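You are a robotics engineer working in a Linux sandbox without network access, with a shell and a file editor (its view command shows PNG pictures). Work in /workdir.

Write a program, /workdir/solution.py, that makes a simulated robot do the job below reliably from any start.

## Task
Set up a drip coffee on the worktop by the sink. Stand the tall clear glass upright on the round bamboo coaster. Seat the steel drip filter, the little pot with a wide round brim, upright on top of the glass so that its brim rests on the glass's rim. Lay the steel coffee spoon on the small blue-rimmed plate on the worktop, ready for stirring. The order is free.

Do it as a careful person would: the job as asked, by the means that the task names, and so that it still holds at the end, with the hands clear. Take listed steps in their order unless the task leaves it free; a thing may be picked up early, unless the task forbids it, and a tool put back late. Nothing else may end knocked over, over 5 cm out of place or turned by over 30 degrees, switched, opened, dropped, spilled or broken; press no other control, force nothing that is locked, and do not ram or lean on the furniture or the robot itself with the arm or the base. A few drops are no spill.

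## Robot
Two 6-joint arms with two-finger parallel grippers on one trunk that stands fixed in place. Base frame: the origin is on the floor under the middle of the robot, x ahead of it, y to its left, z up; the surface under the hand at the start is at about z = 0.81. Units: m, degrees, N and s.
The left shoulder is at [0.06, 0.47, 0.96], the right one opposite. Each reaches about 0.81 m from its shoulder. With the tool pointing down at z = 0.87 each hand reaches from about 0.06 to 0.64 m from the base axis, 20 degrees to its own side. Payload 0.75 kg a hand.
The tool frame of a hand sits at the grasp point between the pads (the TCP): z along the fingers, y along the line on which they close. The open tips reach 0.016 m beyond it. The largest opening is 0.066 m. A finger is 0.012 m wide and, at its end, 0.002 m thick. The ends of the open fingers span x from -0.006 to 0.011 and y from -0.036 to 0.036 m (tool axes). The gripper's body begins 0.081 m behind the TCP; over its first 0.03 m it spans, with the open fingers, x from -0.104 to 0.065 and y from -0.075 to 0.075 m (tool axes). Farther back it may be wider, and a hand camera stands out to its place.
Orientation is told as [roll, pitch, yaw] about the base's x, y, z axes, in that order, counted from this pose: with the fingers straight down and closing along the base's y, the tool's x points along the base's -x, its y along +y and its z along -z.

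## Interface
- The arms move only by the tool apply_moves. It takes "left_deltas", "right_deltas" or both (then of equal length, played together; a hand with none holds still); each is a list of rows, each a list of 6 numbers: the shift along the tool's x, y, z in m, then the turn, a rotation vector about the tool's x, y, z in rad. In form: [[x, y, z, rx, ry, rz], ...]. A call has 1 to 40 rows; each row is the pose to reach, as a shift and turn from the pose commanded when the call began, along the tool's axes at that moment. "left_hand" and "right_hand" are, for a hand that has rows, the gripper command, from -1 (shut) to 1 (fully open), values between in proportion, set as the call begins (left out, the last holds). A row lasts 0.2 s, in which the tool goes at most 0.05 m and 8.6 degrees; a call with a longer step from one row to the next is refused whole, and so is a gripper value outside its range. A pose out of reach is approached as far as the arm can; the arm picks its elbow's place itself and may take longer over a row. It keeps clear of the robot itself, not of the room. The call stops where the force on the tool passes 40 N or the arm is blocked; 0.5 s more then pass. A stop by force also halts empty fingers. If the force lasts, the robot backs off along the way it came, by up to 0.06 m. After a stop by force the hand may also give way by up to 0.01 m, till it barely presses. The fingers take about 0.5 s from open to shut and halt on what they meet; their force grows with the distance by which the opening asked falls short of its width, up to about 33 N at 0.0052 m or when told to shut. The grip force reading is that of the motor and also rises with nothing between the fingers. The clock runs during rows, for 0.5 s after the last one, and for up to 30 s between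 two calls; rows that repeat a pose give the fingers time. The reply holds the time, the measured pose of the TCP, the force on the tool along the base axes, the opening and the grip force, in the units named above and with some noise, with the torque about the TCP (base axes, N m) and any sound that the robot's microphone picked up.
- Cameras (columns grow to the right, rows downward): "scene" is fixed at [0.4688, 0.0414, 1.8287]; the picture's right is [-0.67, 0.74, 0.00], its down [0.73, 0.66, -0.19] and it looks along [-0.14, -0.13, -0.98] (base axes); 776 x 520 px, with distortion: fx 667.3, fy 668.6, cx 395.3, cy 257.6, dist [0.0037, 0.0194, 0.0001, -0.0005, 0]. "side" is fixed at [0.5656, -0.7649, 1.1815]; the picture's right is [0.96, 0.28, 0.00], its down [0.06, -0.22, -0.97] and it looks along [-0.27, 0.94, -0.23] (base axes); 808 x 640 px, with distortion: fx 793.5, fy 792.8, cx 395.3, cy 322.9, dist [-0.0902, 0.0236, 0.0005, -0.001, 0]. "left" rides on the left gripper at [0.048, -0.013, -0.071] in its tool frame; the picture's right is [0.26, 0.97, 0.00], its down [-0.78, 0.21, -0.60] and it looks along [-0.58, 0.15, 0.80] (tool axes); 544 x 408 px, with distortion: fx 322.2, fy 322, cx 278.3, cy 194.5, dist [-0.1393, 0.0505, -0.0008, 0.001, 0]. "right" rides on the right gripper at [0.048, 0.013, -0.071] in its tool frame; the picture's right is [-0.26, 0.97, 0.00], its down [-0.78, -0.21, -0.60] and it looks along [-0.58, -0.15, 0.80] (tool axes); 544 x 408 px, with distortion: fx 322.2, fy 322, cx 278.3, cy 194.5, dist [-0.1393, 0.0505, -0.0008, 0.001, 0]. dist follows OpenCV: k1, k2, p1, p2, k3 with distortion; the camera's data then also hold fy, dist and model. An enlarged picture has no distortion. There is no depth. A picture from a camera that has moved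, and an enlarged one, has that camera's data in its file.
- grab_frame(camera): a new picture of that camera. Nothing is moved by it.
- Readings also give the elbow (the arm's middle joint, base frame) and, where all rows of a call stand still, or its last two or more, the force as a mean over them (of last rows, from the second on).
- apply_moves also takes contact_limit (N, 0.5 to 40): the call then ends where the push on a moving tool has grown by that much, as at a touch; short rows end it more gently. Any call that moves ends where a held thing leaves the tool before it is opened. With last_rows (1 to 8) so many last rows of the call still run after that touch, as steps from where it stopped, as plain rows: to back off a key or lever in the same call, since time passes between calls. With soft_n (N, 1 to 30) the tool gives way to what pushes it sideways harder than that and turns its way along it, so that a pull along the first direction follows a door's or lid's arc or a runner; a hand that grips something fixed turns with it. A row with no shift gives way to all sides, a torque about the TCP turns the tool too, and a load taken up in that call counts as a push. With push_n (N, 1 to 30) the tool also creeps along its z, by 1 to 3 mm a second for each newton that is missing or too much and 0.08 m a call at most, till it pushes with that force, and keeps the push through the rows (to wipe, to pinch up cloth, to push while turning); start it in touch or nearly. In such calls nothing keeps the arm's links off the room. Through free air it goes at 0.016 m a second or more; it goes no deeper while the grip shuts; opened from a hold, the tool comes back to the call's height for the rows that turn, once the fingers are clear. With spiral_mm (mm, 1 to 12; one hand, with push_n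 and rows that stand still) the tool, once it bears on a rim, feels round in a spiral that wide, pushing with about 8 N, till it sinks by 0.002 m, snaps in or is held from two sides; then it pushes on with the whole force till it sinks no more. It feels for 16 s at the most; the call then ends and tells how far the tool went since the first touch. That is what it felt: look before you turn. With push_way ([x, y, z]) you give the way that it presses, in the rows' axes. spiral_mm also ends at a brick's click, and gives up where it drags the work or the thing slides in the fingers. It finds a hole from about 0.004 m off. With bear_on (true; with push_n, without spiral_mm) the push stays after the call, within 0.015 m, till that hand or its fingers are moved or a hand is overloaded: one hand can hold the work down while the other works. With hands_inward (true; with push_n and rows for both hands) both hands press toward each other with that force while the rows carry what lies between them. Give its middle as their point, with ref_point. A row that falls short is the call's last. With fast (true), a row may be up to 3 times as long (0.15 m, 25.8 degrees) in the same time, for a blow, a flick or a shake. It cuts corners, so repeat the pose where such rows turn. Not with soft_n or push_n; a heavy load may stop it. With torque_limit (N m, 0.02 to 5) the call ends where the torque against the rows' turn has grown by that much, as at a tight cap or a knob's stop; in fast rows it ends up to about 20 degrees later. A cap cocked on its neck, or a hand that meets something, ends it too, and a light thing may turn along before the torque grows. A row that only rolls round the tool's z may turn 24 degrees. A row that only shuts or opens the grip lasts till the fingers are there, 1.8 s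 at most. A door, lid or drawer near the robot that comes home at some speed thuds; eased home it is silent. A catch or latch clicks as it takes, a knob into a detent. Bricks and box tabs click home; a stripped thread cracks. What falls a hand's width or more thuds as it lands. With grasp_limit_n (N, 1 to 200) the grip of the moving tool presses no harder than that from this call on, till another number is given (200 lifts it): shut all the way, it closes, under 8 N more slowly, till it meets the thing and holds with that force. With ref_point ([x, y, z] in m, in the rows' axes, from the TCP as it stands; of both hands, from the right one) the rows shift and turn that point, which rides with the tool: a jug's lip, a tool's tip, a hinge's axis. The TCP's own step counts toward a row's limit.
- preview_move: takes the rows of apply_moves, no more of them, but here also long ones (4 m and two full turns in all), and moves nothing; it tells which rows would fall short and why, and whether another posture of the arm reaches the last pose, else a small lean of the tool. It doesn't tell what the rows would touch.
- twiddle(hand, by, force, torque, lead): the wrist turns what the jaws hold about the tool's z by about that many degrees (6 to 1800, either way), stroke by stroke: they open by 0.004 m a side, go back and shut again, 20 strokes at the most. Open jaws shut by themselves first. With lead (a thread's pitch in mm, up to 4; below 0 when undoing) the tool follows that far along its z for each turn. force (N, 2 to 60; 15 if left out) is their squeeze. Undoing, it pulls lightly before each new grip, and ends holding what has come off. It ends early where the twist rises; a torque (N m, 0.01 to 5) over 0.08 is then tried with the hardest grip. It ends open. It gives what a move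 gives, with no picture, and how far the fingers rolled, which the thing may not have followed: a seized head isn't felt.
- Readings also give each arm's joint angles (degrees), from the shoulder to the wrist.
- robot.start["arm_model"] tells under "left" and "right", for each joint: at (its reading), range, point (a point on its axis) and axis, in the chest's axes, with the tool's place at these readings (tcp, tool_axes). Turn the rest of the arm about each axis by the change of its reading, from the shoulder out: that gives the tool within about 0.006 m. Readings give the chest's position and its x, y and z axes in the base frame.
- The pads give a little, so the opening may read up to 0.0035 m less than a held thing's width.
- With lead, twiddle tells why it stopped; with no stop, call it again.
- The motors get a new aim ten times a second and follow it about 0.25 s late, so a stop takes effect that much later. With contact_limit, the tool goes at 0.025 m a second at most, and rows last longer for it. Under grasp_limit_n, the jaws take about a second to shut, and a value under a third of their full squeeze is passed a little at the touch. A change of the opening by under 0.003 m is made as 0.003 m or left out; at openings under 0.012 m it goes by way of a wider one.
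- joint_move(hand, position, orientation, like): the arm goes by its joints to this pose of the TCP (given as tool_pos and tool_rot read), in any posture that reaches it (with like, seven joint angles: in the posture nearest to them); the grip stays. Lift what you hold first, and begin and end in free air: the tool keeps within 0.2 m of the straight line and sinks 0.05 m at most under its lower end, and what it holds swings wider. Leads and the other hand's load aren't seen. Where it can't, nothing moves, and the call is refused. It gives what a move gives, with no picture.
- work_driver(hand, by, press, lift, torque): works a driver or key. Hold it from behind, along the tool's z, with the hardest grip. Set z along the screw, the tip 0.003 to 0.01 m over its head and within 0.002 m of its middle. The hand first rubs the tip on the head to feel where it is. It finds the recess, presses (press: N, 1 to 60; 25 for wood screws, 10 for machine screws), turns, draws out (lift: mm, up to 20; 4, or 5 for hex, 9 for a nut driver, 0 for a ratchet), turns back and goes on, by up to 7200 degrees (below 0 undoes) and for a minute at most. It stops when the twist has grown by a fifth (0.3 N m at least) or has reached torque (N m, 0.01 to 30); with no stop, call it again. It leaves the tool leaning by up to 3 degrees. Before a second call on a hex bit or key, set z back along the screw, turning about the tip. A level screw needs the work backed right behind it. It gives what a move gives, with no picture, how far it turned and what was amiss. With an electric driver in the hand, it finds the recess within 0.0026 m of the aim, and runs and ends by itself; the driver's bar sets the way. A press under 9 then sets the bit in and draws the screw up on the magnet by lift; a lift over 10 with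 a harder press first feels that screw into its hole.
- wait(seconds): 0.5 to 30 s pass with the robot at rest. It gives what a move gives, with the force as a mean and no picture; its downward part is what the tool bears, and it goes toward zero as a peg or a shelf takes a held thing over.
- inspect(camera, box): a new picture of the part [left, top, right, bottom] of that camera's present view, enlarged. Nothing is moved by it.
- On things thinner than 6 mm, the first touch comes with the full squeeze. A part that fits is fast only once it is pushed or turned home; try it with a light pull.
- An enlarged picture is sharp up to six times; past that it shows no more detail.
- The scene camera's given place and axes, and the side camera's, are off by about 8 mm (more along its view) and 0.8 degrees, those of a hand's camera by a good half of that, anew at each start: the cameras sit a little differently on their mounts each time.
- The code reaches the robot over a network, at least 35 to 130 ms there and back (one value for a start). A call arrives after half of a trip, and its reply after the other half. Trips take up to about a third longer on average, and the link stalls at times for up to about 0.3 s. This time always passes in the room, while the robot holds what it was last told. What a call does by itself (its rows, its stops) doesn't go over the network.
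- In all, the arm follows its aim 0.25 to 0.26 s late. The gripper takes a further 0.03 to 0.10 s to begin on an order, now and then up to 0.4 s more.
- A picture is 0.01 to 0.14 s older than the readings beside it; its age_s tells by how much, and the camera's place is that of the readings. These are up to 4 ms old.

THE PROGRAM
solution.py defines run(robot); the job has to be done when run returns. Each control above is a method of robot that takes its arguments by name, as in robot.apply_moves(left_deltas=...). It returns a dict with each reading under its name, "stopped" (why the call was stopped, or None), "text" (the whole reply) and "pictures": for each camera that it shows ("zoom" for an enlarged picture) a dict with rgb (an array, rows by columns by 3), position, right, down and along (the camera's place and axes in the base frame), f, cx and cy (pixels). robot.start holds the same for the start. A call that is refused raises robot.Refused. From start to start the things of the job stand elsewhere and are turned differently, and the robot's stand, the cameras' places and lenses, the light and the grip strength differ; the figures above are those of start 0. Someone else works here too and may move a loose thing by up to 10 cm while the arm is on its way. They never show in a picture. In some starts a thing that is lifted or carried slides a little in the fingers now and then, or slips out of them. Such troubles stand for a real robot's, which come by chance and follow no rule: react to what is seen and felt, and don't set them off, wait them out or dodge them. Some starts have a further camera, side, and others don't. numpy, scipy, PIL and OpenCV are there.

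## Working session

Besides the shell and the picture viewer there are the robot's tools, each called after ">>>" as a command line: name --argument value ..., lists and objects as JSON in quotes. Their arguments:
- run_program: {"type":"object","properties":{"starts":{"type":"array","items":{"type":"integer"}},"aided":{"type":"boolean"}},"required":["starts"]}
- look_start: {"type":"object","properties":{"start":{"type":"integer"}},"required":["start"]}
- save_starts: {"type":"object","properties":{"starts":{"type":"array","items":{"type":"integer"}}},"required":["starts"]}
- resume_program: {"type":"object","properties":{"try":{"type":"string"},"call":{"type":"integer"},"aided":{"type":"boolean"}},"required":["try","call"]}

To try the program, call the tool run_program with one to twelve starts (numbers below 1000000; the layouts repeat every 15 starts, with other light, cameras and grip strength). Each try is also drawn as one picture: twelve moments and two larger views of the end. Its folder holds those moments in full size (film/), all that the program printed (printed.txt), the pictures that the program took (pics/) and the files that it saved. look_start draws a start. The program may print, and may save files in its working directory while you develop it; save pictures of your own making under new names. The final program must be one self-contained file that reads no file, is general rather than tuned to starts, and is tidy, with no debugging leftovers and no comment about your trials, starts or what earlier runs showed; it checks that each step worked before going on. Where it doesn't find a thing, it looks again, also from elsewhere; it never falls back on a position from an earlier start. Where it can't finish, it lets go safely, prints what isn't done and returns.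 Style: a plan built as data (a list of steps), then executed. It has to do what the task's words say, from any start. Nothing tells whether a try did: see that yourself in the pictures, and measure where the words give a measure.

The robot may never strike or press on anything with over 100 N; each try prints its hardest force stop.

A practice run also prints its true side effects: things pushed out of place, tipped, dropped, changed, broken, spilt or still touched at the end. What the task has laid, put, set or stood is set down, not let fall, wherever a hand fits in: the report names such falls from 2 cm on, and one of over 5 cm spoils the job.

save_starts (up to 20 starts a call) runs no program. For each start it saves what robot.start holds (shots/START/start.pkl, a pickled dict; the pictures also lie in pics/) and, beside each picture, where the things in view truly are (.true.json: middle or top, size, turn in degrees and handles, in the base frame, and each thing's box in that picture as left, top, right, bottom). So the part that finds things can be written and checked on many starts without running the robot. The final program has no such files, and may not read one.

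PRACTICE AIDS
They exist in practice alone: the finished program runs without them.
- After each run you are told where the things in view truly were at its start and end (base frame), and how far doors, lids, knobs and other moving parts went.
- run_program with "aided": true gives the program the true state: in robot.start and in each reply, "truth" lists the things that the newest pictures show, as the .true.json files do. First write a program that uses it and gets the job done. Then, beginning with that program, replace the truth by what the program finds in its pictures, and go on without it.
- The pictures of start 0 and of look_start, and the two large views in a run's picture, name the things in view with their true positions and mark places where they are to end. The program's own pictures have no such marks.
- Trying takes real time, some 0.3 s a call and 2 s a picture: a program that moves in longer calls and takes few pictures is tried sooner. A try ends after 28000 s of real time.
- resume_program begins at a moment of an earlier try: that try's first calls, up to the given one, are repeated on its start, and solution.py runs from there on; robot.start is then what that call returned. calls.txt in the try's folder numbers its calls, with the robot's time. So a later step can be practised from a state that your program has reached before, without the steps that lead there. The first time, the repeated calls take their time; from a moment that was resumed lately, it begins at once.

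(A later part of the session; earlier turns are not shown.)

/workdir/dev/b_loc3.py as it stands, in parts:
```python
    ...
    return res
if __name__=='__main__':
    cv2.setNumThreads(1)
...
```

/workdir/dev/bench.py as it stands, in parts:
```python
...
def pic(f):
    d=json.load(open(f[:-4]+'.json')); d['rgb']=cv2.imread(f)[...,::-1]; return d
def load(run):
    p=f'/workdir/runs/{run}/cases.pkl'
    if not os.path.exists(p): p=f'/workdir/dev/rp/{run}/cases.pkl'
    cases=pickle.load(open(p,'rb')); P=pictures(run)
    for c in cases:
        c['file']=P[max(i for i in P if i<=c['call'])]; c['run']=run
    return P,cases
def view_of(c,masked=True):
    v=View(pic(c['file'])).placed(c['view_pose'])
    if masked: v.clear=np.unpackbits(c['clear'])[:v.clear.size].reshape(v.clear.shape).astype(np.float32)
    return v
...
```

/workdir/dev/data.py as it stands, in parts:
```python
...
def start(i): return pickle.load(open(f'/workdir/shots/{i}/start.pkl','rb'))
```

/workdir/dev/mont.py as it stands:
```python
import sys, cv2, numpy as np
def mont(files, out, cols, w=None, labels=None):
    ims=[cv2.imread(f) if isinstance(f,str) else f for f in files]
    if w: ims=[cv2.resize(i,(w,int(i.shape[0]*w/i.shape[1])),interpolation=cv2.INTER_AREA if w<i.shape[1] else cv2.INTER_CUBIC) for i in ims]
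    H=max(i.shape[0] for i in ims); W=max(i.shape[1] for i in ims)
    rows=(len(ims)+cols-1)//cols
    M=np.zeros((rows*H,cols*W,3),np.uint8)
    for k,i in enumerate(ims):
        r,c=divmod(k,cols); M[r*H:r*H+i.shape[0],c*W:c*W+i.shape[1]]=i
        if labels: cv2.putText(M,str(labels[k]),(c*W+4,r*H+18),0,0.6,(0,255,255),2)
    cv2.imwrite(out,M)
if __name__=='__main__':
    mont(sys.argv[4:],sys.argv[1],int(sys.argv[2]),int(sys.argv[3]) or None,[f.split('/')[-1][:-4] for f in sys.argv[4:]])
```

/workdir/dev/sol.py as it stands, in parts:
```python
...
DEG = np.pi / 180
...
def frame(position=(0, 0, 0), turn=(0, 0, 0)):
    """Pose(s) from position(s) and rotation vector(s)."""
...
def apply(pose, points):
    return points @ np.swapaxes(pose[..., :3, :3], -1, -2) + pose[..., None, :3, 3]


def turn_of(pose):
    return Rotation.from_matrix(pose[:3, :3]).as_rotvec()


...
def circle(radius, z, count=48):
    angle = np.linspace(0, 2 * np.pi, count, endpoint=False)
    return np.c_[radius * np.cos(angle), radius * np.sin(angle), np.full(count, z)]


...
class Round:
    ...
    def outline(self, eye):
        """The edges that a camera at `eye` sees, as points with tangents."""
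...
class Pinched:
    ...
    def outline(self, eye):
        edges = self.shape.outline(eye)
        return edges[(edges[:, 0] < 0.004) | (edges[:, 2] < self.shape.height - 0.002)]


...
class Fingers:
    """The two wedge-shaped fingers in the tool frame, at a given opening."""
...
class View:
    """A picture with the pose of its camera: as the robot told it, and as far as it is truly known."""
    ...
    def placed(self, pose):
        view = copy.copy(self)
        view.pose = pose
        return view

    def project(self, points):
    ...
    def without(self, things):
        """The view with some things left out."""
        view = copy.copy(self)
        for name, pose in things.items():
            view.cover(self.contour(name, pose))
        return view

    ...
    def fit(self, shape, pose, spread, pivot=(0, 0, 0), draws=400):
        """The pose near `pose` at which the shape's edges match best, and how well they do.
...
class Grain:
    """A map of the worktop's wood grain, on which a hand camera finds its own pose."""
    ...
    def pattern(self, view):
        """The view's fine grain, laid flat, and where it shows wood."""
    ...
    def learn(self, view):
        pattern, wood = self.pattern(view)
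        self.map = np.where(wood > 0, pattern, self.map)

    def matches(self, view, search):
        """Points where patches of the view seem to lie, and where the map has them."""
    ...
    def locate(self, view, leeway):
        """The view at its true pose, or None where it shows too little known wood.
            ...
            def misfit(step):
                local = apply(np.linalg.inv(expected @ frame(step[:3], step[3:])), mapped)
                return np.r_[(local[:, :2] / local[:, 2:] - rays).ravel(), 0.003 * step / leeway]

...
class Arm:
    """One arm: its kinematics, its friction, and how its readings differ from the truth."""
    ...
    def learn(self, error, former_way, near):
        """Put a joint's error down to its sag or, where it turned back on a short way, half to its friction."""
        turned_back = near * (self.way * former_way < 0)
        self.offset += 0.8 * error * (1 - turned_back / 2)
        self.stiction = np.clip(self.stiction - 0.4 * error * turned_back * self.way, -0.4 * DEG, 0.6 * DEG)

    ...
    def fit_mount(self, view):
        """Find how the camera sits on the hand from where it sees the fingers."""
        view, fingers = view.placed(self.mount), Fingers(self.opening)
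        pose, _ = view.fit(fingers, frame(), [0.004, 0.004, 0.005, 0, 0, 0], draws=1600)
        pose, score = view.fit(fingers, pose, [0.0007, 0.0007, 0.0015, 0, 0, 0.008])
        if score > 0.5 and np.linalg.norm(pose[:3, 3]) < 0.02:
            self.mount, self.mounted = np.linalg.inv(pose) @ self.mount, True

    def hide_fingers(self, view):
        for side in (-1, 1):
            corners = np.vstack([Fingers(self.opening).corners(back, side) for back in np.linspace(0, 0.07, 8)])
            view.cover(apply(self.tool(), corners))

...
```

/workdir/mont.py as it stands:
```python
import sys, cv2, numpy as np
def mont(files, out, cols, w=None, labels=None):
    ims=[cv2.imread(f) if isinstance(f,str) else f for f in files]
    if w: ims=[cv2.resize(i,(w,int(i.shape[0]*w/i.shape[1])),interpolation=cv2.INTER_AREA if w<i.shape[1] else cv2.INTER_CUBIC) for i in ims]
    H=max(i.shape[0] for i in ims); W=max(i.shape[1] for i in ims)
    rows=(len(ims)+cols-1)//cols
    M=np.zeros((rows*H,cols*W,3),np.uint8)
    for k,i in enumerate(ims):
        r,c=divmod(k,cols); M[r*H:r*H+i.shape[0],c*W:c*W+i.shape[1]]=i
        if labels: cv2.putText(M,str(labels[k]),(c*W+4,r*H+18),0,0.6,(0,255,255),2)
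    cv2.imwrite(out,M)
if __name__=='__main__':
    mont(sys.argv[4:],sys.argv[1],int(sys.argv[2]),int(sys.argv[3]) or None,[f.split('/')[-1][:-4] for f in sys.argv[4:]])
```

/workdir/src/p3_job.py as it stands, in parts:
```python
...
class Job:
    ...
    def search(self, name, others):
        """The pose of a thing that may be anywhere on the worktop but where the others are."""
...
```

View /workdir/v/a.jpg

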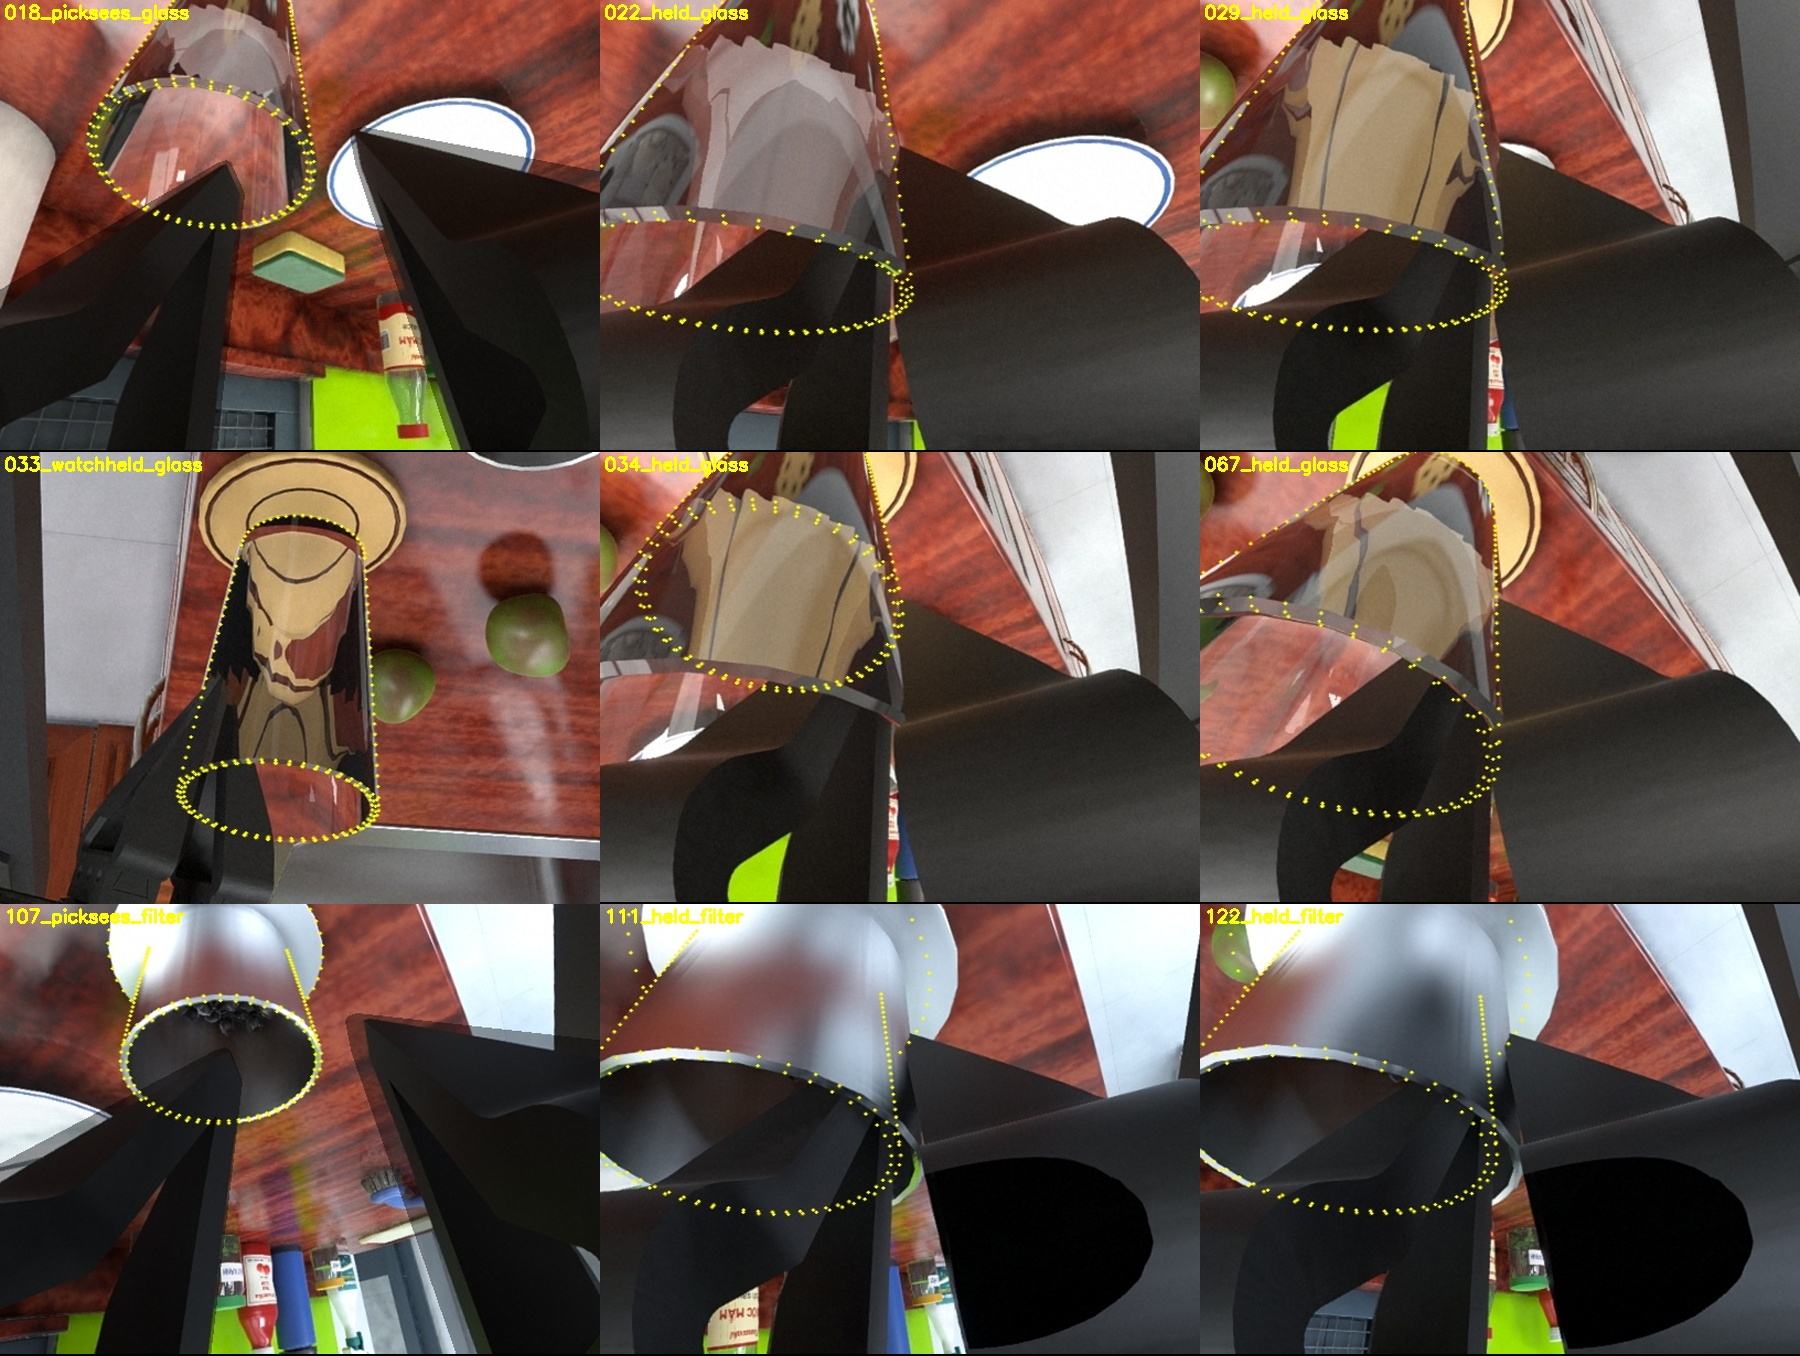

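```bash
cd /workdir/dev; cat > b_mount2.py <<'E'
from bench import *
import types,time
def old(view,f):
    pose,_=view.fit(f,frame(),[0.004,0.004,0.005,0,0,0],draws=1600)
    return view.fit(f,pose,[0.0007,0.0007,0.0015,0,0,0.008])
def new(view,f):
    sight=view.pose[:3,2]
    fits=[view.fit(f,frame(d*sight),[0.004,0.004,0.003,0,0,0],draws=1200) for d in (-0.014,-0.007,0,0.007,0.014)]
    fits=[view.fit(f,p,[0.0007,0.0007,0.0015,0,0,0.008]) for p,_ in fits]
    return max(fits,key=lambda x:x[1])
ims=[]
for s in range(60):
    st=pickle.load(open(f'/workdir/shots/{s}/start.pkl','rb'))
    rb=types.SimpleNamespace(start=st)
    for side in('left','right'):
        a=Arm(rb,side)
        view=View(st['pictures'][side]).placed(a.mount); f=Fingers(a.opening)
        p0,s0=old(view,f); t=time.time(); p1,s1=new(view,f); t=time.time()-t
        if np.linalg.norm(p0[:3,3]-p1[:3,3])>0.001 or s1<0.58:
            print(s,side,p0[:3,3]*1000,f"{s0:.2f}",p1[:3,3]*1000,f"{s1:.2f} {t:.2f}s")
            im=np.clip(view.rgb[...,::-1]*1.8,0,255).astype(np.uint8).copy()
            for p,col in((p0,(0,0,255)),(p1,(0,255,255))):
                for u in view.project(apply(p,f.outline(None)[:,:3])): cv2.circle(im,tuple(np.round(u*8).astype(int)),8,col,-1,cv2.LINE_AA,3)
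            cv2.imwrite(f'/tmp/m_{s}_{side}.png',im)
E
rm -f /tmp/m_*; python3 b_mount2.py
```

```text
4 left [-1.2  1.8  8.1] 0.57 [-1.2  1.8  8.1] 0.57 0.96s
10 left [-5.6  1.  -1. ] 0.54 [-5.6  0.9 -1.1] 0.54 1.08s
12 right [-0.1 -1.   2. ] 0.58 [-0.1 -1.   2. ] 0.58 0.89s
31 right [ 5.5 -2.4 -0.1] 0.54 [ 7.1  0.5 -5.8] 0.71 0.84s
50 left [-1.  -2.  -1.7] 0.54 [-1.  -2.  -1.7] 0.54 1.06s
52 left [1.9 1.2 3.8] 0.58 [1.9 1.2 3.8] 0.58 0.80s
53 left [ 7.3 -6.2 -2.9] 0.57 [ 7.3 -6.2 -3. ] 0.57 0.91s
55 left [ 0.5 -3.2  0.4] 0.54 [ 0.5 -3.2  0.4] 0.54 1.00s
```

```bash
cd /workdir/dev; cat > b_loc.py <<'E'
from bench import *
import re
rows=[]
for f in sorted(glob.glob('/workdir/runs/01[123]_*/printed.txt')):
    for l in open(f):
        m=re.search(r'\[\s*(\d+) .*sh \[(.*?)\] tw \[(.*?)\]',l)
        if m: rows.append((f.split('/')[-2],int(m[1]),np.array(m[2].split(),float),np.array(m[3].split(),float)))
for run in sorted(set(r[0] for r in rows)):
    sh=np.array([r[2] for r in rows if r[0]==run]); tw=np.array([r[3] for r in rows if r[0]==run])
    med=np.median(sh,0)
    print(run,'median',med,'max dev',np.linalg.norm(sh-med,axis=1).max().round(1),'max|sh|',np.linalg.norm(sh,axis=1).max().round(1),'max tw',np.linalg.norm(tw,axis=1).max().round(1))
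P,cases=load('013_start37')
print({k:os.path.basename(v) for k,v in P.items() if 85<k<112})
E
python3 b_loc.py; cd ..; python3 dev/mont.py v/a.jpg 3 600 $(python3 - <<'E'
import sys; sys.path.insert(0,'/workdir/dev')
from bench import *
P,c=load('013_start37'); print(P[90])
E
) runs/013_start37/dbg/091* runs/013_start37/dbg/107*
```

```text
011_start0 median [ -7.8 -13.1   1.7] max dev 6.6 max|sh| 20.8 max tw 3.0
011_start10 median [-4.4 12.4 -2. ] max dev 5.1 max|sh| 17.2 max tw 4.2
011_start11 median [  3.1 -10.7  -0.9] max dev 9.2 max|sh| 19.2 max tw 4.7
011_start22 median [ 0.1 11.6 -0.3] max dev 9.4 max|sh| 16.5 max tw 5.8
011_start4 median [27.4 14.2 -4.6] max dev 10.8 max|sh| 39.4 max tw 3.5
011_start6 median [-4.2  6.6  1.2] max dev 7.2 max|sh| 9.4 max tw 4.1
011_start8 median [-14.9  -5.    0.8] max dev 13.5 max|sh| 27.0 max tw 5.7
011_start9 median [-10.2   1.6   1. ] max dev 5.1 max|sh| 15.4 max tw 4.0
012_start15 median [15.6 -8.4  1.3] max dev 7.7 max|sh| 23.4 max tw 3.0
012_start16 median [ -1.8 -17.5   3.2] max dev 11.5 max|sh| 27.4 max tw 5.4
012_start17 median [-1.4 15.1 -0.5] max dev 8.5 max|sh| 21.1 max tw 4.6
012_start18 median [-1.   1.   0.1] max dev 8.0 max|sh| 9.2 max tw 2.7
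012_start19 median [ -0.8 -10.   -2.6] max dev 7.2 max|sh| 14.2 max tw 2.9
012_start20 median [-6.8  9.1  0.1] max dev 15.2 max|sh| 13.5 max tw 3.2
012_start21 median [-2.8  9.1  1.7] max dev 7.6 max|sh| 12.9 max tw 3.1
012_start23 median [5.8 7.3 0.8] max dev 13.6 max|sh| 15.3 max tw 5.9
012_start25 median [ 4.7  7.8 -2.6] max dev 5.9 max|sh| 12.9 max tw 5.6
012_start27 median [-6.9  5.5  2.5] max dev 11.9 max|sh| 18.6 max tw 5.6
012_start28 median [ 6.3 -4.5 -0.1] max dev 3.9 max|sh| 10.8 max tw 3.3
012_start29 median [ 17.3 -10.   -0.4] max dev 13.2 max|sh| 23.8 max tw 5.1
013_start30 median [-5.  11.6  1.2] max dev 6.1 max|sh| 15.2 max tw 2.4
013_start31 median [7.5 4.5 1. ] max dev 9.9 max|sh| 15.5 max tw 4.4
013_start32 median [ 8.6 -9.3 -1.2] max dev 11.8 max|sh| 24.5 max tw 4.9
013_start33 median [ 9.4 -2.9  0.2] max dev 15.9 max|sh| 12.8 max tw 3.1
013_start34 median [ -1.1 -10.7  -2.1] max dev 8.7 max|sh| 14.2 max tw 4.8
013_start35 median [-13.8  -4.4  -0.6] max dev 16.1 max|sh| 23.9 max tw 3.3
013_start36 median [0.9 3.6 0.5] max dev 14.4 max|sh| 11.0 max tw 3.3
013_start37 median [-14.2  14.1   0.9] max dev 68.6 max|sh| 54.8 max tw 7.0
013_start39 median [ 0.9 21.1  2.2] max dev 8.8 max|sh| 26.5 max tw 4.3
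013_start41 median [26.3  3.5 -1.1] max dev 10.3 max|sh| 29.3 max tw 4.1
013_start43 median [ 3.1  7.5 -0.3] max dev 6.1 max|sh| 12.1 max tw 3.4
013_start44 median [ 5.4  6.5 -0.9] max dev 19.1 max|sh| 25.5 max tw 5.8
{86: '106_zoom.png', 87: '107_zoom.png', 88: '108_zoom.png', 90: '111_left.png', 91: '112_zoom.png', 93: '114_right.png', 95: '117_right.png', 99: '121_right.png', 100: '122_zoom.png', 102: '125_right.png', 104: '127_right.png', 105: '128_zoom.png', 107: '130_zoom.png', 108: '131_right.png', 110: '134_zoom.png', 111: '135_right.png'}
```

View /workdir/v/a.jpg

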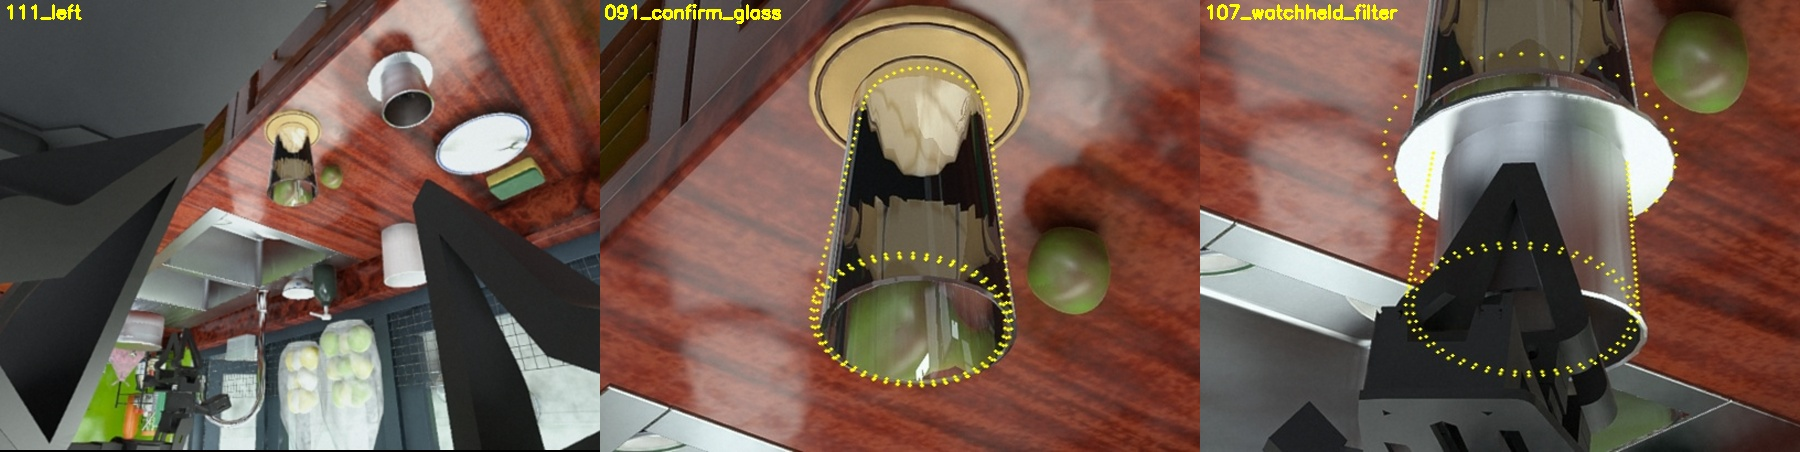

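```bash
cd /workdir/dev; cat > b_loc2.py <<'E'
from bench import *
import re
def setup(run,upto):
    P,cases=load(run)
    c=[c for c in cases if c['what']=='still'][0]
    z=View(pic(c['file'])); corr=c['view_pose']@np.linalg.inv(z.told)
    g=Grain()
    for k in sorted(P):
        if k<upto and P[k].endswith('scene.png'):
            v=View(pic(P[k])); v=v.placed(corr@v.told)
            nxt=[c for c in cases if c['call']>k and c['what']=='confirm']
            g.learn(v if not g.map.any() else v.without(nxt[0]['things']))
    return P,cases,g
if __name__=='__main__':
    P,cases,g=setup('013_start37',90)
    for l in open('/workdir/runs/013_start37/printed.txt'):
        if 'sh [' in l and 60<int(l[1:4])<92: print(l[:40],l[l.index('| sh'):].strip())
    v=View(pic(P[90]))
    for sh in ([-14,14,1],[-12,20,3],[0,0,0]):
        w=v.placed(frame(np.array(sh)/1000)@v.told)
        pairs=g.matches(w,45); print(len(pairs)); d=(pairs[:,1]-pairs[:,0])*1000
        r=g.locate(w,np.repeat([0.016,4*DEG],3))
        print(None if r is None else ((r.pose[:3,3]-v.told[:3,3])*1000,turn_of(r.pose@np.linalg.inv(v.told))/DEG, len(g.matches(r,6))))
    print(np.c_[pairs[:,0,:2]*1000,d[:,:2]][:70])
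E
python3 b_loc2.py
```

```text
[ 61 114.9s] held        spoon   [311.5  | sh [-13.4  14.1   1.6] tw [ 0.3 -0.9 -0.1]
[ 62 114.9s] confirm     plate   [545.8  | sh [-13.9  12.8  -3.3] tw [ 2.4 -0.  -3.4]
[ 64 118.3s] held        spoon   [309.2  | sh [-14.1  14.2   1.7] tw [ 0.2 -0.7  0.1]
[ 66 121.5s] held        spoon   [388.   | sh [-14.3  13.3   1.7] tw [ 0.1 -0.7  0.2]
[ 68 125.9s] held        spoon   [546.3  | sh [-13.9  10.5   1.9] tw [-0.  -1.  -0.1]
[ 69 125.9s] confirm     plate   [545.8  | sh [-13.9  12.8  -3.3] tw [ 2.4 -0.  -3.4]
[ 75 130.7s] held        spoon   [547.   | sh [-13.3  10.8   2. ] tw [-0.1 -1.  -0. ]
[ 78 132.6s] held        spoon   [548.2  | sh [-13.2  10.7   1.7] tw [-0.1 -1.  -0. ]
[ 91 163.0s] confirm     glass   [ 288.  | sh [40.7 -7.1 36. ] tw [ 5.   4.  -2.8]
926
(array([-12.1,  20.8,  -1. ]), array([ 1.2, -3.4, -2. ]), 935)
952
(array([-12.3,  20.5,  -0.8]), array([ 1.2, -3.4, -2. ]), 934)
943
(array([-12.2,  20.5,  -0.7]), array([ 1.2, -3.3, -2. ]), 935)
[[ 234.  -394.    36.9   21.9]
 [ 234.  -366.    41.9   40.5]
 [ 234.  -338.    41.2   19.5]
 [ 234.  -324.    13.3   -4.1]
 [ 234.  -310.    42.7   -0.2]
 [ 234.  -296.    43.   -21.9]
 [ 234.  -282.    43.5  -26.9]
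 [ 234.  -268.    44.   -41.1]
 [ 234.  -254.    43.9  -10.8]
 [ 234.  -240.    27.   -29. ]
 [ 234.  -226.     6.1  -36.6]
 [ 234.  -170.     5.9   35.3]
 [ 234.  -114.    27.    42.2]
 [ 234.  -100.    27.1   29.1]
 [ 234.   -86.    27.9   12.6]
 [ 234.   -72.     8.8   16.7]
 [ 234.   -58.     9.   -40.3]
 [ 234.   -44.    28.9  -28.2]
 [ 234.   -30.    10.6   17.8]
 [ 234.   -16.    38.7  -33.3]
 [ 248.  -436.    18.1    1.7]
 [ 248.  -422.    38.7   33.6]
 [ 248.  -408.     6.2   42.6]
 [ 248.  -394.    41.7  -15.6]
 [ 248.  -380.    41.   -11.3]
 [ 248.  -366.    41.   -21.5]
 [ 248.  -352.    41.9   43.8]
 [ 248.  -338.    41.4   20.4]
 [ 248.  -324.    41.9   17.6]
 [ 248.  -310.    42.4   -6.3]
 [ 248.  -296.    43.2  -30. ]
 [ 248.  -282.    43.2  -28.7]
 [ 248.  -268.    43.7  -41.4]
 [ 248.  -254.    33.     8.1]
 [ 248.  -240.    35.7  -41.1]
 [ 248.  -100.     7.4   15.2]
 [ 248.   -86.     7.9   15.8]
 [ 248.   -72.     9.    16.2]
 [ 248.   -58.     9.9   16.2]
 [ 248.   -44.    10.    16.5]
 [ 248.   -30.    10.1   16.4]
 [ 248.   -16.    11.3   16.8]
 [ 262.  -436.    -8.1   17.4]
 [ 262.  -422.    -7.6   17.7]
 [ 262.  -408.    -6.9   16.8]
 [ 262.  -394.    -6.1   15.9]
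 [ 262.  -380.    11.8   16.6]
 [ 262.  -366.    -4.1   15.9]
 [ 262.  -352.    -3.9   15.5]
 [ 262.  -338.    -3.3   15.2]
 [ 262.  -324.    -2.4   15.1]
 [ 262.  -310.    -1.7   15.2]
 [ 262.  -296.    -1.2   14.6]
 [ 262.  -282.    -0.5   14.5]
 [ 262.  -268.     0.2   13.5]
 [ 262.  -254.     1.3   15.8]
 [ 262.  -100.     8.2   14.8]
 [ 262.   -86.     8.8   15.2]
 [ 262.   -72.     9.9   15.3]
 [ 262.   -58.    10.4   15.8]
 [ 262.   -44.    10.4   16.2]
 [ 262.   -30.    10.3   16. ]
 [ 262.   -16.    10.6  -26.9]
 [ 262.    -2.     4.4   44.1]
 [ 262.    12.    36.3   42. ]
 [ 276.  -436.    -7.8   16.5]
 [ 276.  -422.    -7.6   16.8]
 [ 276.  -408.    -6.1   15.4]
 [ 276.  -394.    -5.1   15.1]
 [ 276.  -380.    -4.5   15.5]]
```

```bash
cd /workdir/dev; cat > b_loc3.py <<'E'
from b_loc2 import *
import types
P,cases,g=setup('013_start37',90)
st=pickle.load(open('/workdir/shots/37/start.pkl','rb'))
a=Arm(types.SimpleNamespace(start=st),'left'); a.fit_mount(View(st['pictures']['left']))
v=View(pic(P[90])); a.reading=v.told@np.linalg.inv(a.told_mount)
a.shift=np.array([-13.2,10.7,1.7])/1000; a.twist=frame(turn=np.array([-0.1,-1,0])*DEG)
w=v.placed(a.tool()@a.mount); a.hide_fingers(w)
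def report(r):
    tool=r.pose@np.linalg.inv(a.mount); return (tool[:3,3]-a.reading[:3,3])*1000,turn_of(tool@np.linalg.inv(a.reading))/DEG
orig=cv2.solvePnPRansac
def spy(m,r,*x,**k):
    o=orig(m,r,*x,**k); print('  pairs',len(m),'inl',len(o[3]), 'extent',np.ptp(m[o[3][:,0]],axis=0)*1000); return o
cv2.solvePnPRansac=spy
for mv in (0.3,0.5,0.7):
    r=g.locate(w,np.repeat([0.001+0.025*mv,(0.3+6*mv)*DEG],3)); print(mv,report(r))
c=[c for c in cases if c['call']==91][0]
z=View(pic(c['file'])); bad=w.placed(c['view_pose']@np.linalg.inv(z.told)@v.told); print(report(bad))
r=g.locate(bad,np.repeat([0.016,4*DEG],3)); print(report(r))
pairs=g.matches(bad,6); print(len(pairs))
print([ (k,os.path.basename(f)) for k,f in P.items() if 'scene' in f])
im=np.hstack([g.map,g.pattern(w)[0]]); cv2.imwrite('/workdir/v/a.jpg',np.clip(im*60+128,0,255))
E
python3 b_loc3.py; sed -n 78,92p ../runs/013_start37/calls.txt; grep -n "^\[ 8[0-9]" ../runs/013_start37/printed.txt | cut -c1-150
```

```text
  pairs 931 inl 610 extent [462.5 647.4   0. ]
  pairs 885 inl 879 extent [516.5 642.9   0. ]
0.3 (array([-6.8, 16.9, -1.2]), array([ 1.2, -3.4, -2.2]))
  pairs 931 inl 610 extent [462.5 647.4   0. ]
  pairs 886 inl 876 extent [516.5 642.9   0. ]
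0.5 (array([-6.8, 16.9, -1.2]), array([ 1.2, -3.4, -2.2]))
  pairs 931 inl 610 extent [462.5 647.4   0. ]
  pairs 886 inl 876 extent [516.5 642.9   0. ]
0.7 (array([-6.8, 16.9, -1.2]), array([ 1.2, -3.4, -2.2]))
(array([40.7, -7.1, 36. ]), array([ 5. ,  4. , -2.8]))
  pairs 854 inl 382 extent [409.4 643.8   0. ]
  pairs 893 inl 889 extent [516.7 643.6   0. ]
(array([-6.8, 16.9, -1.2]), array([ 1.2, -3.4, -2.2]))
311
[(3, '004_scene.png'), (6, '007_scene.png'), (44, '056_scene.png'), (85, '105_scene.png'), (117, '142_scene.png')]
78 132.9 s grab_frame
79 134.9 s apply_moves
80 136.0 s apply_moves
81 138.6 s apply_moves
82 140.4 s apply_moves
83 145.9 s apply_moves
84 153.7 s apply_moves
85 153.8 s grab_frame
86 153.8 s inspect
87 154.9 s inspect
88 156.6 s inspect
89 163.0 s apply_moves
90 163.1 s grab_frame
91 164.2 s inspect
92 171.1 s apply_moves
58:[ 80 136.0s] down        spoon   [550.   17.  834.2] lean [-0.7 -0.3] v=0.004 | -true [-12.   15.   -0.8] tilt 1
59:[ 86 153.7s] still       spoon   [547.4  14.6 835. ] lean [-0.  0.] v=0.5564 | -true [-14.6  11.6  -0. ] tilt 1
61:[ 87 153.7s] still       glass   [ 287.2 -187.7  873.5] lean [0. 0.] v=0.4873 | -true [-14.8  15.3  -0.5] tilt 0
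62:[ 87 153.7s] search scene filter  [329.9  -2.1 843. ] lean [0. 0.] v=0.7247 | -true [-16.1  13.9   0. ] tilt 0
63:[ 88 153.7s] found       filter  [331.8  -2.  843. ] lean [0. 0.] v=0.7578 | -true [-14.2  14.    0. ] tilt 0
64:[ 88 153.7s] grasp right filter  [331.8  -2.  843. ] lean [0. 0.] v=[80.    50.     5.829  0.029  0.074  0.196] | -true [-14.2  14.    0. ] tilt 0[ WARN:0@5.109] global loadsave.cpp:1063 imwrite_ Unsupported depth image for selected encoder is fallbacked to CV_8U.
```

```bash
cd /workdir/dev; cat >> b_loc3.py <<'E'
cv2.solvePnPRansac=orig
rng=np.random.default_rng(1)
import sol
ls=sol.least_squares
def spy2(*x,**k):
    o=ls(*x,**k); info.append((o.status,o.nfev,round(o.cost,5))); return o
sol.least_squares=spy2
def spy(m,r,*x,**k):
    o=orig(m,r,*x,**k); info.append((len(m),len(o[3]))); return o
cv2.solvePnPRansac=spy
for i in range(60):
    a.shift=np.array([-13.2,10.7,1.7])/1000+rng.normal(0,0.0001,3); a.twist=frame(turn=(np.array([-0.1,-1,0])+rng.normal(0,0.05,3))*DEG)
    w=v.placed(a.tool()@a.mount); info=[]
    r=g.locate(w,np.repeat([0.016,4*DEG],3)); s,t=report(r)
    if abs(s[0]+6.8)>1 or i<3: print(i,s,t,info)
E
python3 b_loc3.py 2>&1 | tail -12
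```

```text
  pairs 931 inl 610 extent [462.5 647.4   0. ]
  pairs 886 inl 876 extent [516.5 642.9   0. ]
0.7 (array([-6.8, 16.9, -1.2]), array([ 1.2, -3.4, -2.2]))
(array([40.7, -7.1, 36. ]), array([ 5. ,  4. , -2.8]))
  pairs 854 inl 382 extent [409.4 643.8   0. ]
  pairs 893 inl 889 extent [516.7 643.6   0. ]
(array([-6.8, 16.9, -1.2]), array([ 1.2, -3.4, -2.2]))
311
[(3, '004_scene.png'), (6, '007_scene.png'), (44, '056_scene.png'), (85, '105_scene.png'), (117, '142_scene.png')]
0 [-6.8 16.8 -1.1] [ 1.2 -3.4 -2.2] [(977, 626), (1, 14, np.float64(0.00025)), (930, 925), (1, 5, np.float64(0.00041))]
1 [-6.8 16.8 -1.3] [ 1.2 -3.4 -2.2] [(972, 626), (1, 14, np.float64(0.00025)), (933, 907), (1, 5, np.float64(0.00038))]
2 [-6.8 16.9 -1.1] [ 1.2 -3.4 -2.2] [(976, 624), (1, 15, np.float64(0.00025)), (932, 920), (1, 5, np.float64(0.00039))]
```

```bash
cd /workdir/dev; sed -i 's/for i in range(60):/for i in range(400):/; s/w=v.placed(a.tool()@a.mount); info=\[\]/w=v.placed(a.tool()@a.mount); a.hide_fingers(w); info=[]; mv=rng.uniform(0.3,0.8)/; s/r=g.locate(w,np.repeat(\[0.016,4\*DEG\],3)); s,t/r=g.locate(w,np.repeat([0.001+0.025*mv,(0.3+6*mv)*DEG],3)); s,t/' b_loc3.py; time python3 b_loc3.py 2>&1 | tail -8
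```

```text
  pairs 854 inl 382 extent [409.4 643.8   0. ]
  pairs 893 inl 889 extent [516.7 643.6   0. ]
(array([-6.8, 16.9, -1.2]), array([ 1.2, -3.4, -2.2]))
311
[(3, '004_scene.png'), (6, '007_scene.png'), (44, '056_scene.png'), (85, '105_scene.png'), (117, '142_scene.png')]
0 [-6.8 16.9 -1.2] [ 1.2 -3.4 -2.2] [(930, 610), (1, 14, np.float64(0.00024)), (884, 879), (1, 5, np.float64(0.00037))]
1 [-6.8 16.9 -1.2] [ 1.2 -3.4 -2.2] [(926, 607), (1, 15, np.float64(0.00024)), (885, 879), (1, 5, np.float64(0.00037))]
2 [-6.8 17.  -1.2] [ 1.2 -3.4 -2.2] [(927, 618), (1, 14, np.float64(0.00024)), (886, 875), (1, 5, np.float64(0.00036))]
real	4m58.506s
user	5m15.918s
sys	0m27.089s
```

```bash
cd /workdir/dev; cat > b_loc4.py <<'E'
from b_loc2 import *
import sys
def stats(g,v):
    pattern,wood=g.pattern(v); half=g.PATCH
    tested=sum(wood[i-half:i+half+1,j-half:j+half+1].mean()>=0.7 for i in range(half,wood.shape[0]-half,half) for j in range(half,wood.shape[1]-half,half))
    pairs=g.matches(v,6)
    if not len(pairs): return tested,0,0,0
    d=np.linalg.norm(pairs[:,1]-pairs[:,0],axis=1)
    ok=d<0.0015
    return tested,len(pairs),ok.sum(),(np.sqrt(np.linalg.eigvalsh(np.cov(pairs[ok,0,:2].T)))*1000 if ok.sum()>3 else 0)
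R=[]
for run in sorted(os.path.basename(p) for p in glob.glob('/workdir/runs/013_*')):
    P,cases,g=setup(run,60)
    last=None
    for c in cases:
        if c['what'] in('pick sees','held'):
            v=view_of(c)
            if c['what']=='held':
                v.clear=np.ones_like(v.clear)
            s=stats(g,v)
        elif c['what']=='confirm':
            k=max(k for k in P if k<c['call'] and P[k].endswith(c['side']+'.png'))
            if k==last: continue
            last=k
            z=View(pic(c['file'])); v=View(pic(P[k])); v=v.placed(c['view_pose']@np.linalg.inv(z.told)@v.told); s=stats(g,v)
        else: continue
        R.append((run,c['call'],c['what'],c['name'],*s))
        if s[2]<30 or s[2]<0.7*s[1]: print(*R[-1])
for w in('pick sees','held','confirm'):
    a=np.array([r[4:7] for r in R if r[2]==w]); print(w,len(a),np.percentile(a[:,2],[0,5,25,50]),np.percentile(a[:,2]/np.maximum(a[:,1],1),[0,5,25,50])*100)
E
python3 b_loc4.py
```

```text
013_start30 28 held glass 493 305 212 [101.3 159.7]
013_start30 125 held filter 128 99 58 [ 29.2 178.7]
013_start31 40 held glass 311 88 42 [42.9 89.8]
013_start31 42 held glass 371 130 78 [48.  97.7]
013_start31 44 held glass 285 89 60 [15.6 92.9]
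013_start31 51 held glass 234 77 51 [ 69.7 111.5]
013_start31 55 held glass 243 74 42 [60.2 82.2]
013_start31 111 held filter 47 17 16 [ 9.8 29. ]
013_start31 114 held filter 82 23 19 [18.  64.7]
013_start32 22 held glass 368 168 97 [ 52.2 150.1]
013_start32 25 held glass 539 257 151 [ 54.6 138.8]
013_start32 27 held glass 401 152 92 [ 71.3 149.9]
013_start32 32 held glass 384 156 76 [ 93.1 196. ]
013_start32 35 held glass 375 141 88 [107.4 203.8]
013_start32 67 held spoon 29 29 29 [ 26.2 124.9]
013_start32 70 held spoon 18 18 18 [ 33.9 124. ]
013_start32 97 held filter 99 34 21 [ 35.2 168.3]
013_start32 103 held filter 40 22 19 [ 38.5 109.9]
013_start32 106 held filter 32 24 19 [ 38.1 118.5]
013_start33 42 held glass 297 126 80 [44.9 92.2]
013_start33 69 pick sees spoon 337 119 75 [ 55.6 140.3]
013_start33 74 held spoon 492 149 81 [ 94.3 110.2]
013_start33 77 held spoon 434 181 99 [ 73.1 142.2]
013_start33 83 held spoon 122 48 27 [38.9 96.1]
013_start33 86 held spoon 83 29 19 [40.1 98.8]
013_start34 22 held glass 240 107 59 [40.1 88.9]
013_start34 27 held glass 618 230 116 [ 75.1 116.4]
013_start34 29 held glass 419 92 46 [39.6 71.6]
013_start34 34 held glass 401 88 38 [21.8 64.2]
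013_start34 37 held glass 344 60 34 [23.  76.4]
013_start34 59 held glass 171 67 22 [110.5 194.1]
013_start34 62 held glass 235 104 50 [ 88.  210.8]
013_start34 67 held glass 287 86 23 [26.6 92.2]
013_start34 70 held glass 287 97 42 [ 59.7 136.1]
013_start34 136 held filter 108 63 41 [13.5 51.5]
013_start36 67 pick sees spoon 39 1 0 0
013_start36 86 pick sees spoon 149 76 52 [17.2 58.7]
013_start36 88 pick sees spoon 40 5 0 0
013_start36 113 held filter 132 42 13 [ 54.6 202.4]
013_start37 22 held glass 259 94 46 [44.3 91.6]
013_start37 25 held glass 512 185 124 [29.7 98.7]
013_start37 27 held glass 445 157 68 [ 92.1 198.1]
013_start37 29 held glass 455 158 74 [ 51.1 255.5]
013_start37 33 held glass 425 165 73 [ 69.4 224.2]
013_start37 36 held glass 423 172 78 [ 97.5 221.5]
013_start37 75 held spoon 252 187 128 [ 48.6 115.9]
013_start37 91 confirm glass 947 317 49 [ 99.6 198.8]
013_start39 16 pick sees glass 590 479 333 [109.5 196.2]
013_start39 18 pick sees glass 530 393 242 [103.2 208.6]
013_start39 22 held glass 324 176 101 [ 85.8 155.4]
013_start39 25 held glass 330 150 102 [ 82.1 163.6]
013_start39 29 held glass 361 150 83 [106.2 160.1]
013_start39 33 held glass 338 158 93 [109.6 195.6]
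013_start39 36 held glass 339 146 87 [116.4 200.5]
013_start39 62 held spoon 274 104 51 [ 71.5 135.8]
013_start39 88 confirm glass 1312 1069 741 [128.8 173.9]
013_start41 38 held glass 26 12 5 [ 7.4 60.6]
013_start41 40 held glass 402 145 82 [35.9 84.7]
013_start41 50 held glass 331 104 72 [51.1 99. ]
013_start41 86 held spoon 41 28 25 [ 58.3 115.9]
013_start41 100 pick sees filter 446 360 232 [ 53.  130.1]
013_start41 102 pick sees filter 424 303 193 [ 48.7 120.5]
013_start41 106 held filter 130 65 43 [ 33.2 139.4]
013_start41 109 held filter 174 71 47 [23.4 47.5]
013_start43 22 held glass 627 298 164 [ 49.6 136.2]
013_start43 146 held filter 17 14 12 [16.8 83.4]
013_start44 61 pick sees spoon 339 171 103 [ 57.1 168.3]
013_start44 64 pick sees spoon 339 151 85 [ 43.8 135.1]
013_start44 71 held spoon 362 150 90 [ 56.5 132.4]
013_start44 89 pick sees spoon 366 199 134 [ 63.7 189.6]
013_start44 91 pick sees spoon 335 157 93 [ 59.1 132.9]
013_start44 96 held spoon 290 121 79 [60.8 94.3]
013_start44 133 held glass 455 230 156 [ 66.8 136.3]
013_start44 136 held glass 432 196 123 [ 61.5 141.3]
013_start44 138 held glass 252 103 57 [ 60.8 176.4]
013_start44 144 held glass 219 91 44 [115.2 163.1]
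013_start44 147 held glass 189 85 44 [109.2 184.1]
013_start44 174 held filter 242 110 66 [114.3 177. ]
pick sees 100 [  0.   51.9 128.5 211. ] [ 0.  61.5 85.6 93.3]
held 215 [ 5.  22.7 60.5 93. ] [26.7 48.  68.8 85. ]
confirm 51 [ 49. 485. 590. 704.] [15.5 72.6 83.7 91.3]
```

```bash
cd /workdir/dev; cat > b_loc5.py <<'E'
from b_loc2 import *
import types
P,cases,g=setup('013_start36',62)
st=pickle.load(open('/workdir/shots/36/start.pkl','rb'))
a=Arm(types.SimpleNamespace(start=st),'left'); a.fit_mount(View(st['pictures']['left'])); a.opening=0.024
rng=np.random.default_rng(0)
for k in (65,67,86,88,142):
    v=View(pic(P[k])); a.reading=v.told@np.linalg.inv(a.told_mount)
    for mv in (0.15,0.15,0.6):
        a.shift=np.array([0.8,2.1,-0.1])/1000+rng.normal(0,0.001,3); a.twist=frame(turn=(np.array([0.3,2.2,2.3])+rng.normal(0,0.3,3))*DEG)
        w=v.placed(a.tool()@a.mount); a.hide_fingers(w)
        r=g.locate(w,np.repeat([0.001+0.025*mv,(0.3+6*mv)*DEG],3))
        if r is None: print(k,mv,None); continue
        tool=r.pose@np.linalg.inv(a.mount); print(k,mv,(tool[:3,3]-a.reading[:3,3])*1000,turn_of(tool@np.linalg.inv(a.reading))/DEG,len(g.matches(r,6)))
E
python3 b_loc5.py; grep -h "sh \[" ../runs/013_start36/printed.txt | sed -n 1,3p | cut -c1-20
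```

```text
65 0.15 [-0.2 -4.8 -4.4] [0.  2.3 2.4] 60
65 0.15 [0.8 2.5 0.4] [0.3 2.2 2.3] 71
65 0.6 [ -1.8 -11.1  -7.9] [-0.2  2.1  2.5] 60
67 0.15 None
67 0.15 None
67 0.6 None
86 0.15 [-0.9 -2.  -2.2] [0.1 2.  2.3] 92
86 0.15 [0.4 2.6 0.5] [0.3 2.2 2.3] 89
86 0.6 [0.3 2.6 0.7] [0.3 2.1 2.3] 90
88 0.15 None
88 0.15 None
88 0.6 None
142 0.15 [ 0.5  0.7 -1.1] [0.2 2.3 2.3] 152
142 0.15 [ 0.5  0.9 -1. ] [0.3 2.3 2.3] 152
142 0.6 [ 0.4  0.7 -0.9] [0.3 2.2 2.3] 151
[ 14  23.6s] confirm
[ 16  29.9s] pick se
[ 27  56.3s] confirm
```

```bash
cd /workdir/dev; cat > b_loc6.py <<'E'
from b_loc2 import *
import sol,inspect,textwrap
src=textwrap.dedent(inspect.getsource(sol.Grain.locate))
def variant(expr):
    d=dict(vars(sol)); exec(src.replace('0.003 * step / leeway',expr),d); return d['locate']
V={'now':variant('0.003 * step / leeway'),'q3':variant('np.tile(0.003/4 * step / leeway,16)'),'q6':variant('np.tile(0.006/4 * step / leeway,16)'),'q10':variant('np.tile(0.01/4 * step / leeway,16)')}
rng=np.random.default_rng(0); R={k:[] for k in V}
for run in ['013_start36','013_start33','013_start44','013_start34','013_start31']:
    P,cases,g=setup(run,60)
    for c in cases:
        if c['what'] in('pick sees','held') and (c['name']=='spoon' or rng.random()<0.3):
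            v=view_of(c); ref=v.pose
            bad=run=='013_start36' and c['call']<100 and c['name']=='spoon'
            if bad: ref=frame((0.0017,0.0112,0.007))@ref
            for t in range(4 if bad else 1):
                lee=np.repeat([0.001+0.025*.15,(0.3+6*.15)*DEG],3)
                e=rng.normal(0,1,6)*lee*0.4
                w=v.placed(ref@frame(e[:3],e[3:])); out=[]
                for k,f in V.items():
                    r=f(g,w,lee); r=w if r is None else r
                    tip=np.array([[0,0,0.11]]); d=(apply(r.pose,tip)-apply(ref,tip))[0]*1000
                    out.append(d)
                    if not bad: R[k].append(np.linalg.norm(d))
                if bad and c['call'] in (65,86): print(c['call'],*out)
for k,r in R.items(): print(k,len(r),np.percentile(r,[50,90,100]))
E
python3 b_loc6.py
```

```text
65 [-1.4 -7.8 -5.2] [-1.  -4.4 -3.3] [-1.2 -1.8 -2.2] [-1.4 -0.3 -1.9]
65 [ 0.1 -0.3 -1.1] [ 0.1 -0.3 -1.1] [ 0.6 -0.8 -1.1] [ 0.6 -0.7 -1.4]
65 [ 0.2 -0.3 -1. ] [ 0.2 -0.3 -1. ] [ 0.2 -0.3 -1.1] [ 0.3 -0.4 -1.6]
65 [-1.5 -8.8 -5.3] [-1.2 -6.9 -4.1] [-1.  -4.5 -2.3] [-1.  -4.2 -1.7]
86 [-1.7  0.4 -0.4] [-1.8  0.3 -0.5] [-1.2  0.4 -0.2] [-2.1 -0.8 -1.8]
86 [-0.6  0.3 -0.5] [-0.6  0.3 -0.5] [-0.8  0.4 -0.5] [-0.9  0.4 -0.5]
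86 [-0.6  0.4 -0.2] [-0.6  0.4 -0.2] [-0.5  0.3 -0.7] [-0.1 -1.7 -2.9]
86 [-1.  -4.6 -3.5] [-0.2  0.1 -0.9] [-0.1  0.1 -1. ] [-0.2  0.2 -1. ]
now 65 [0.2 1.7 5.7]
q3 65 [0.2 1.8 5.1]
q6 65 [0.2 1.3 3.3]
q10 65 [0.3 1.1 3.3]
```

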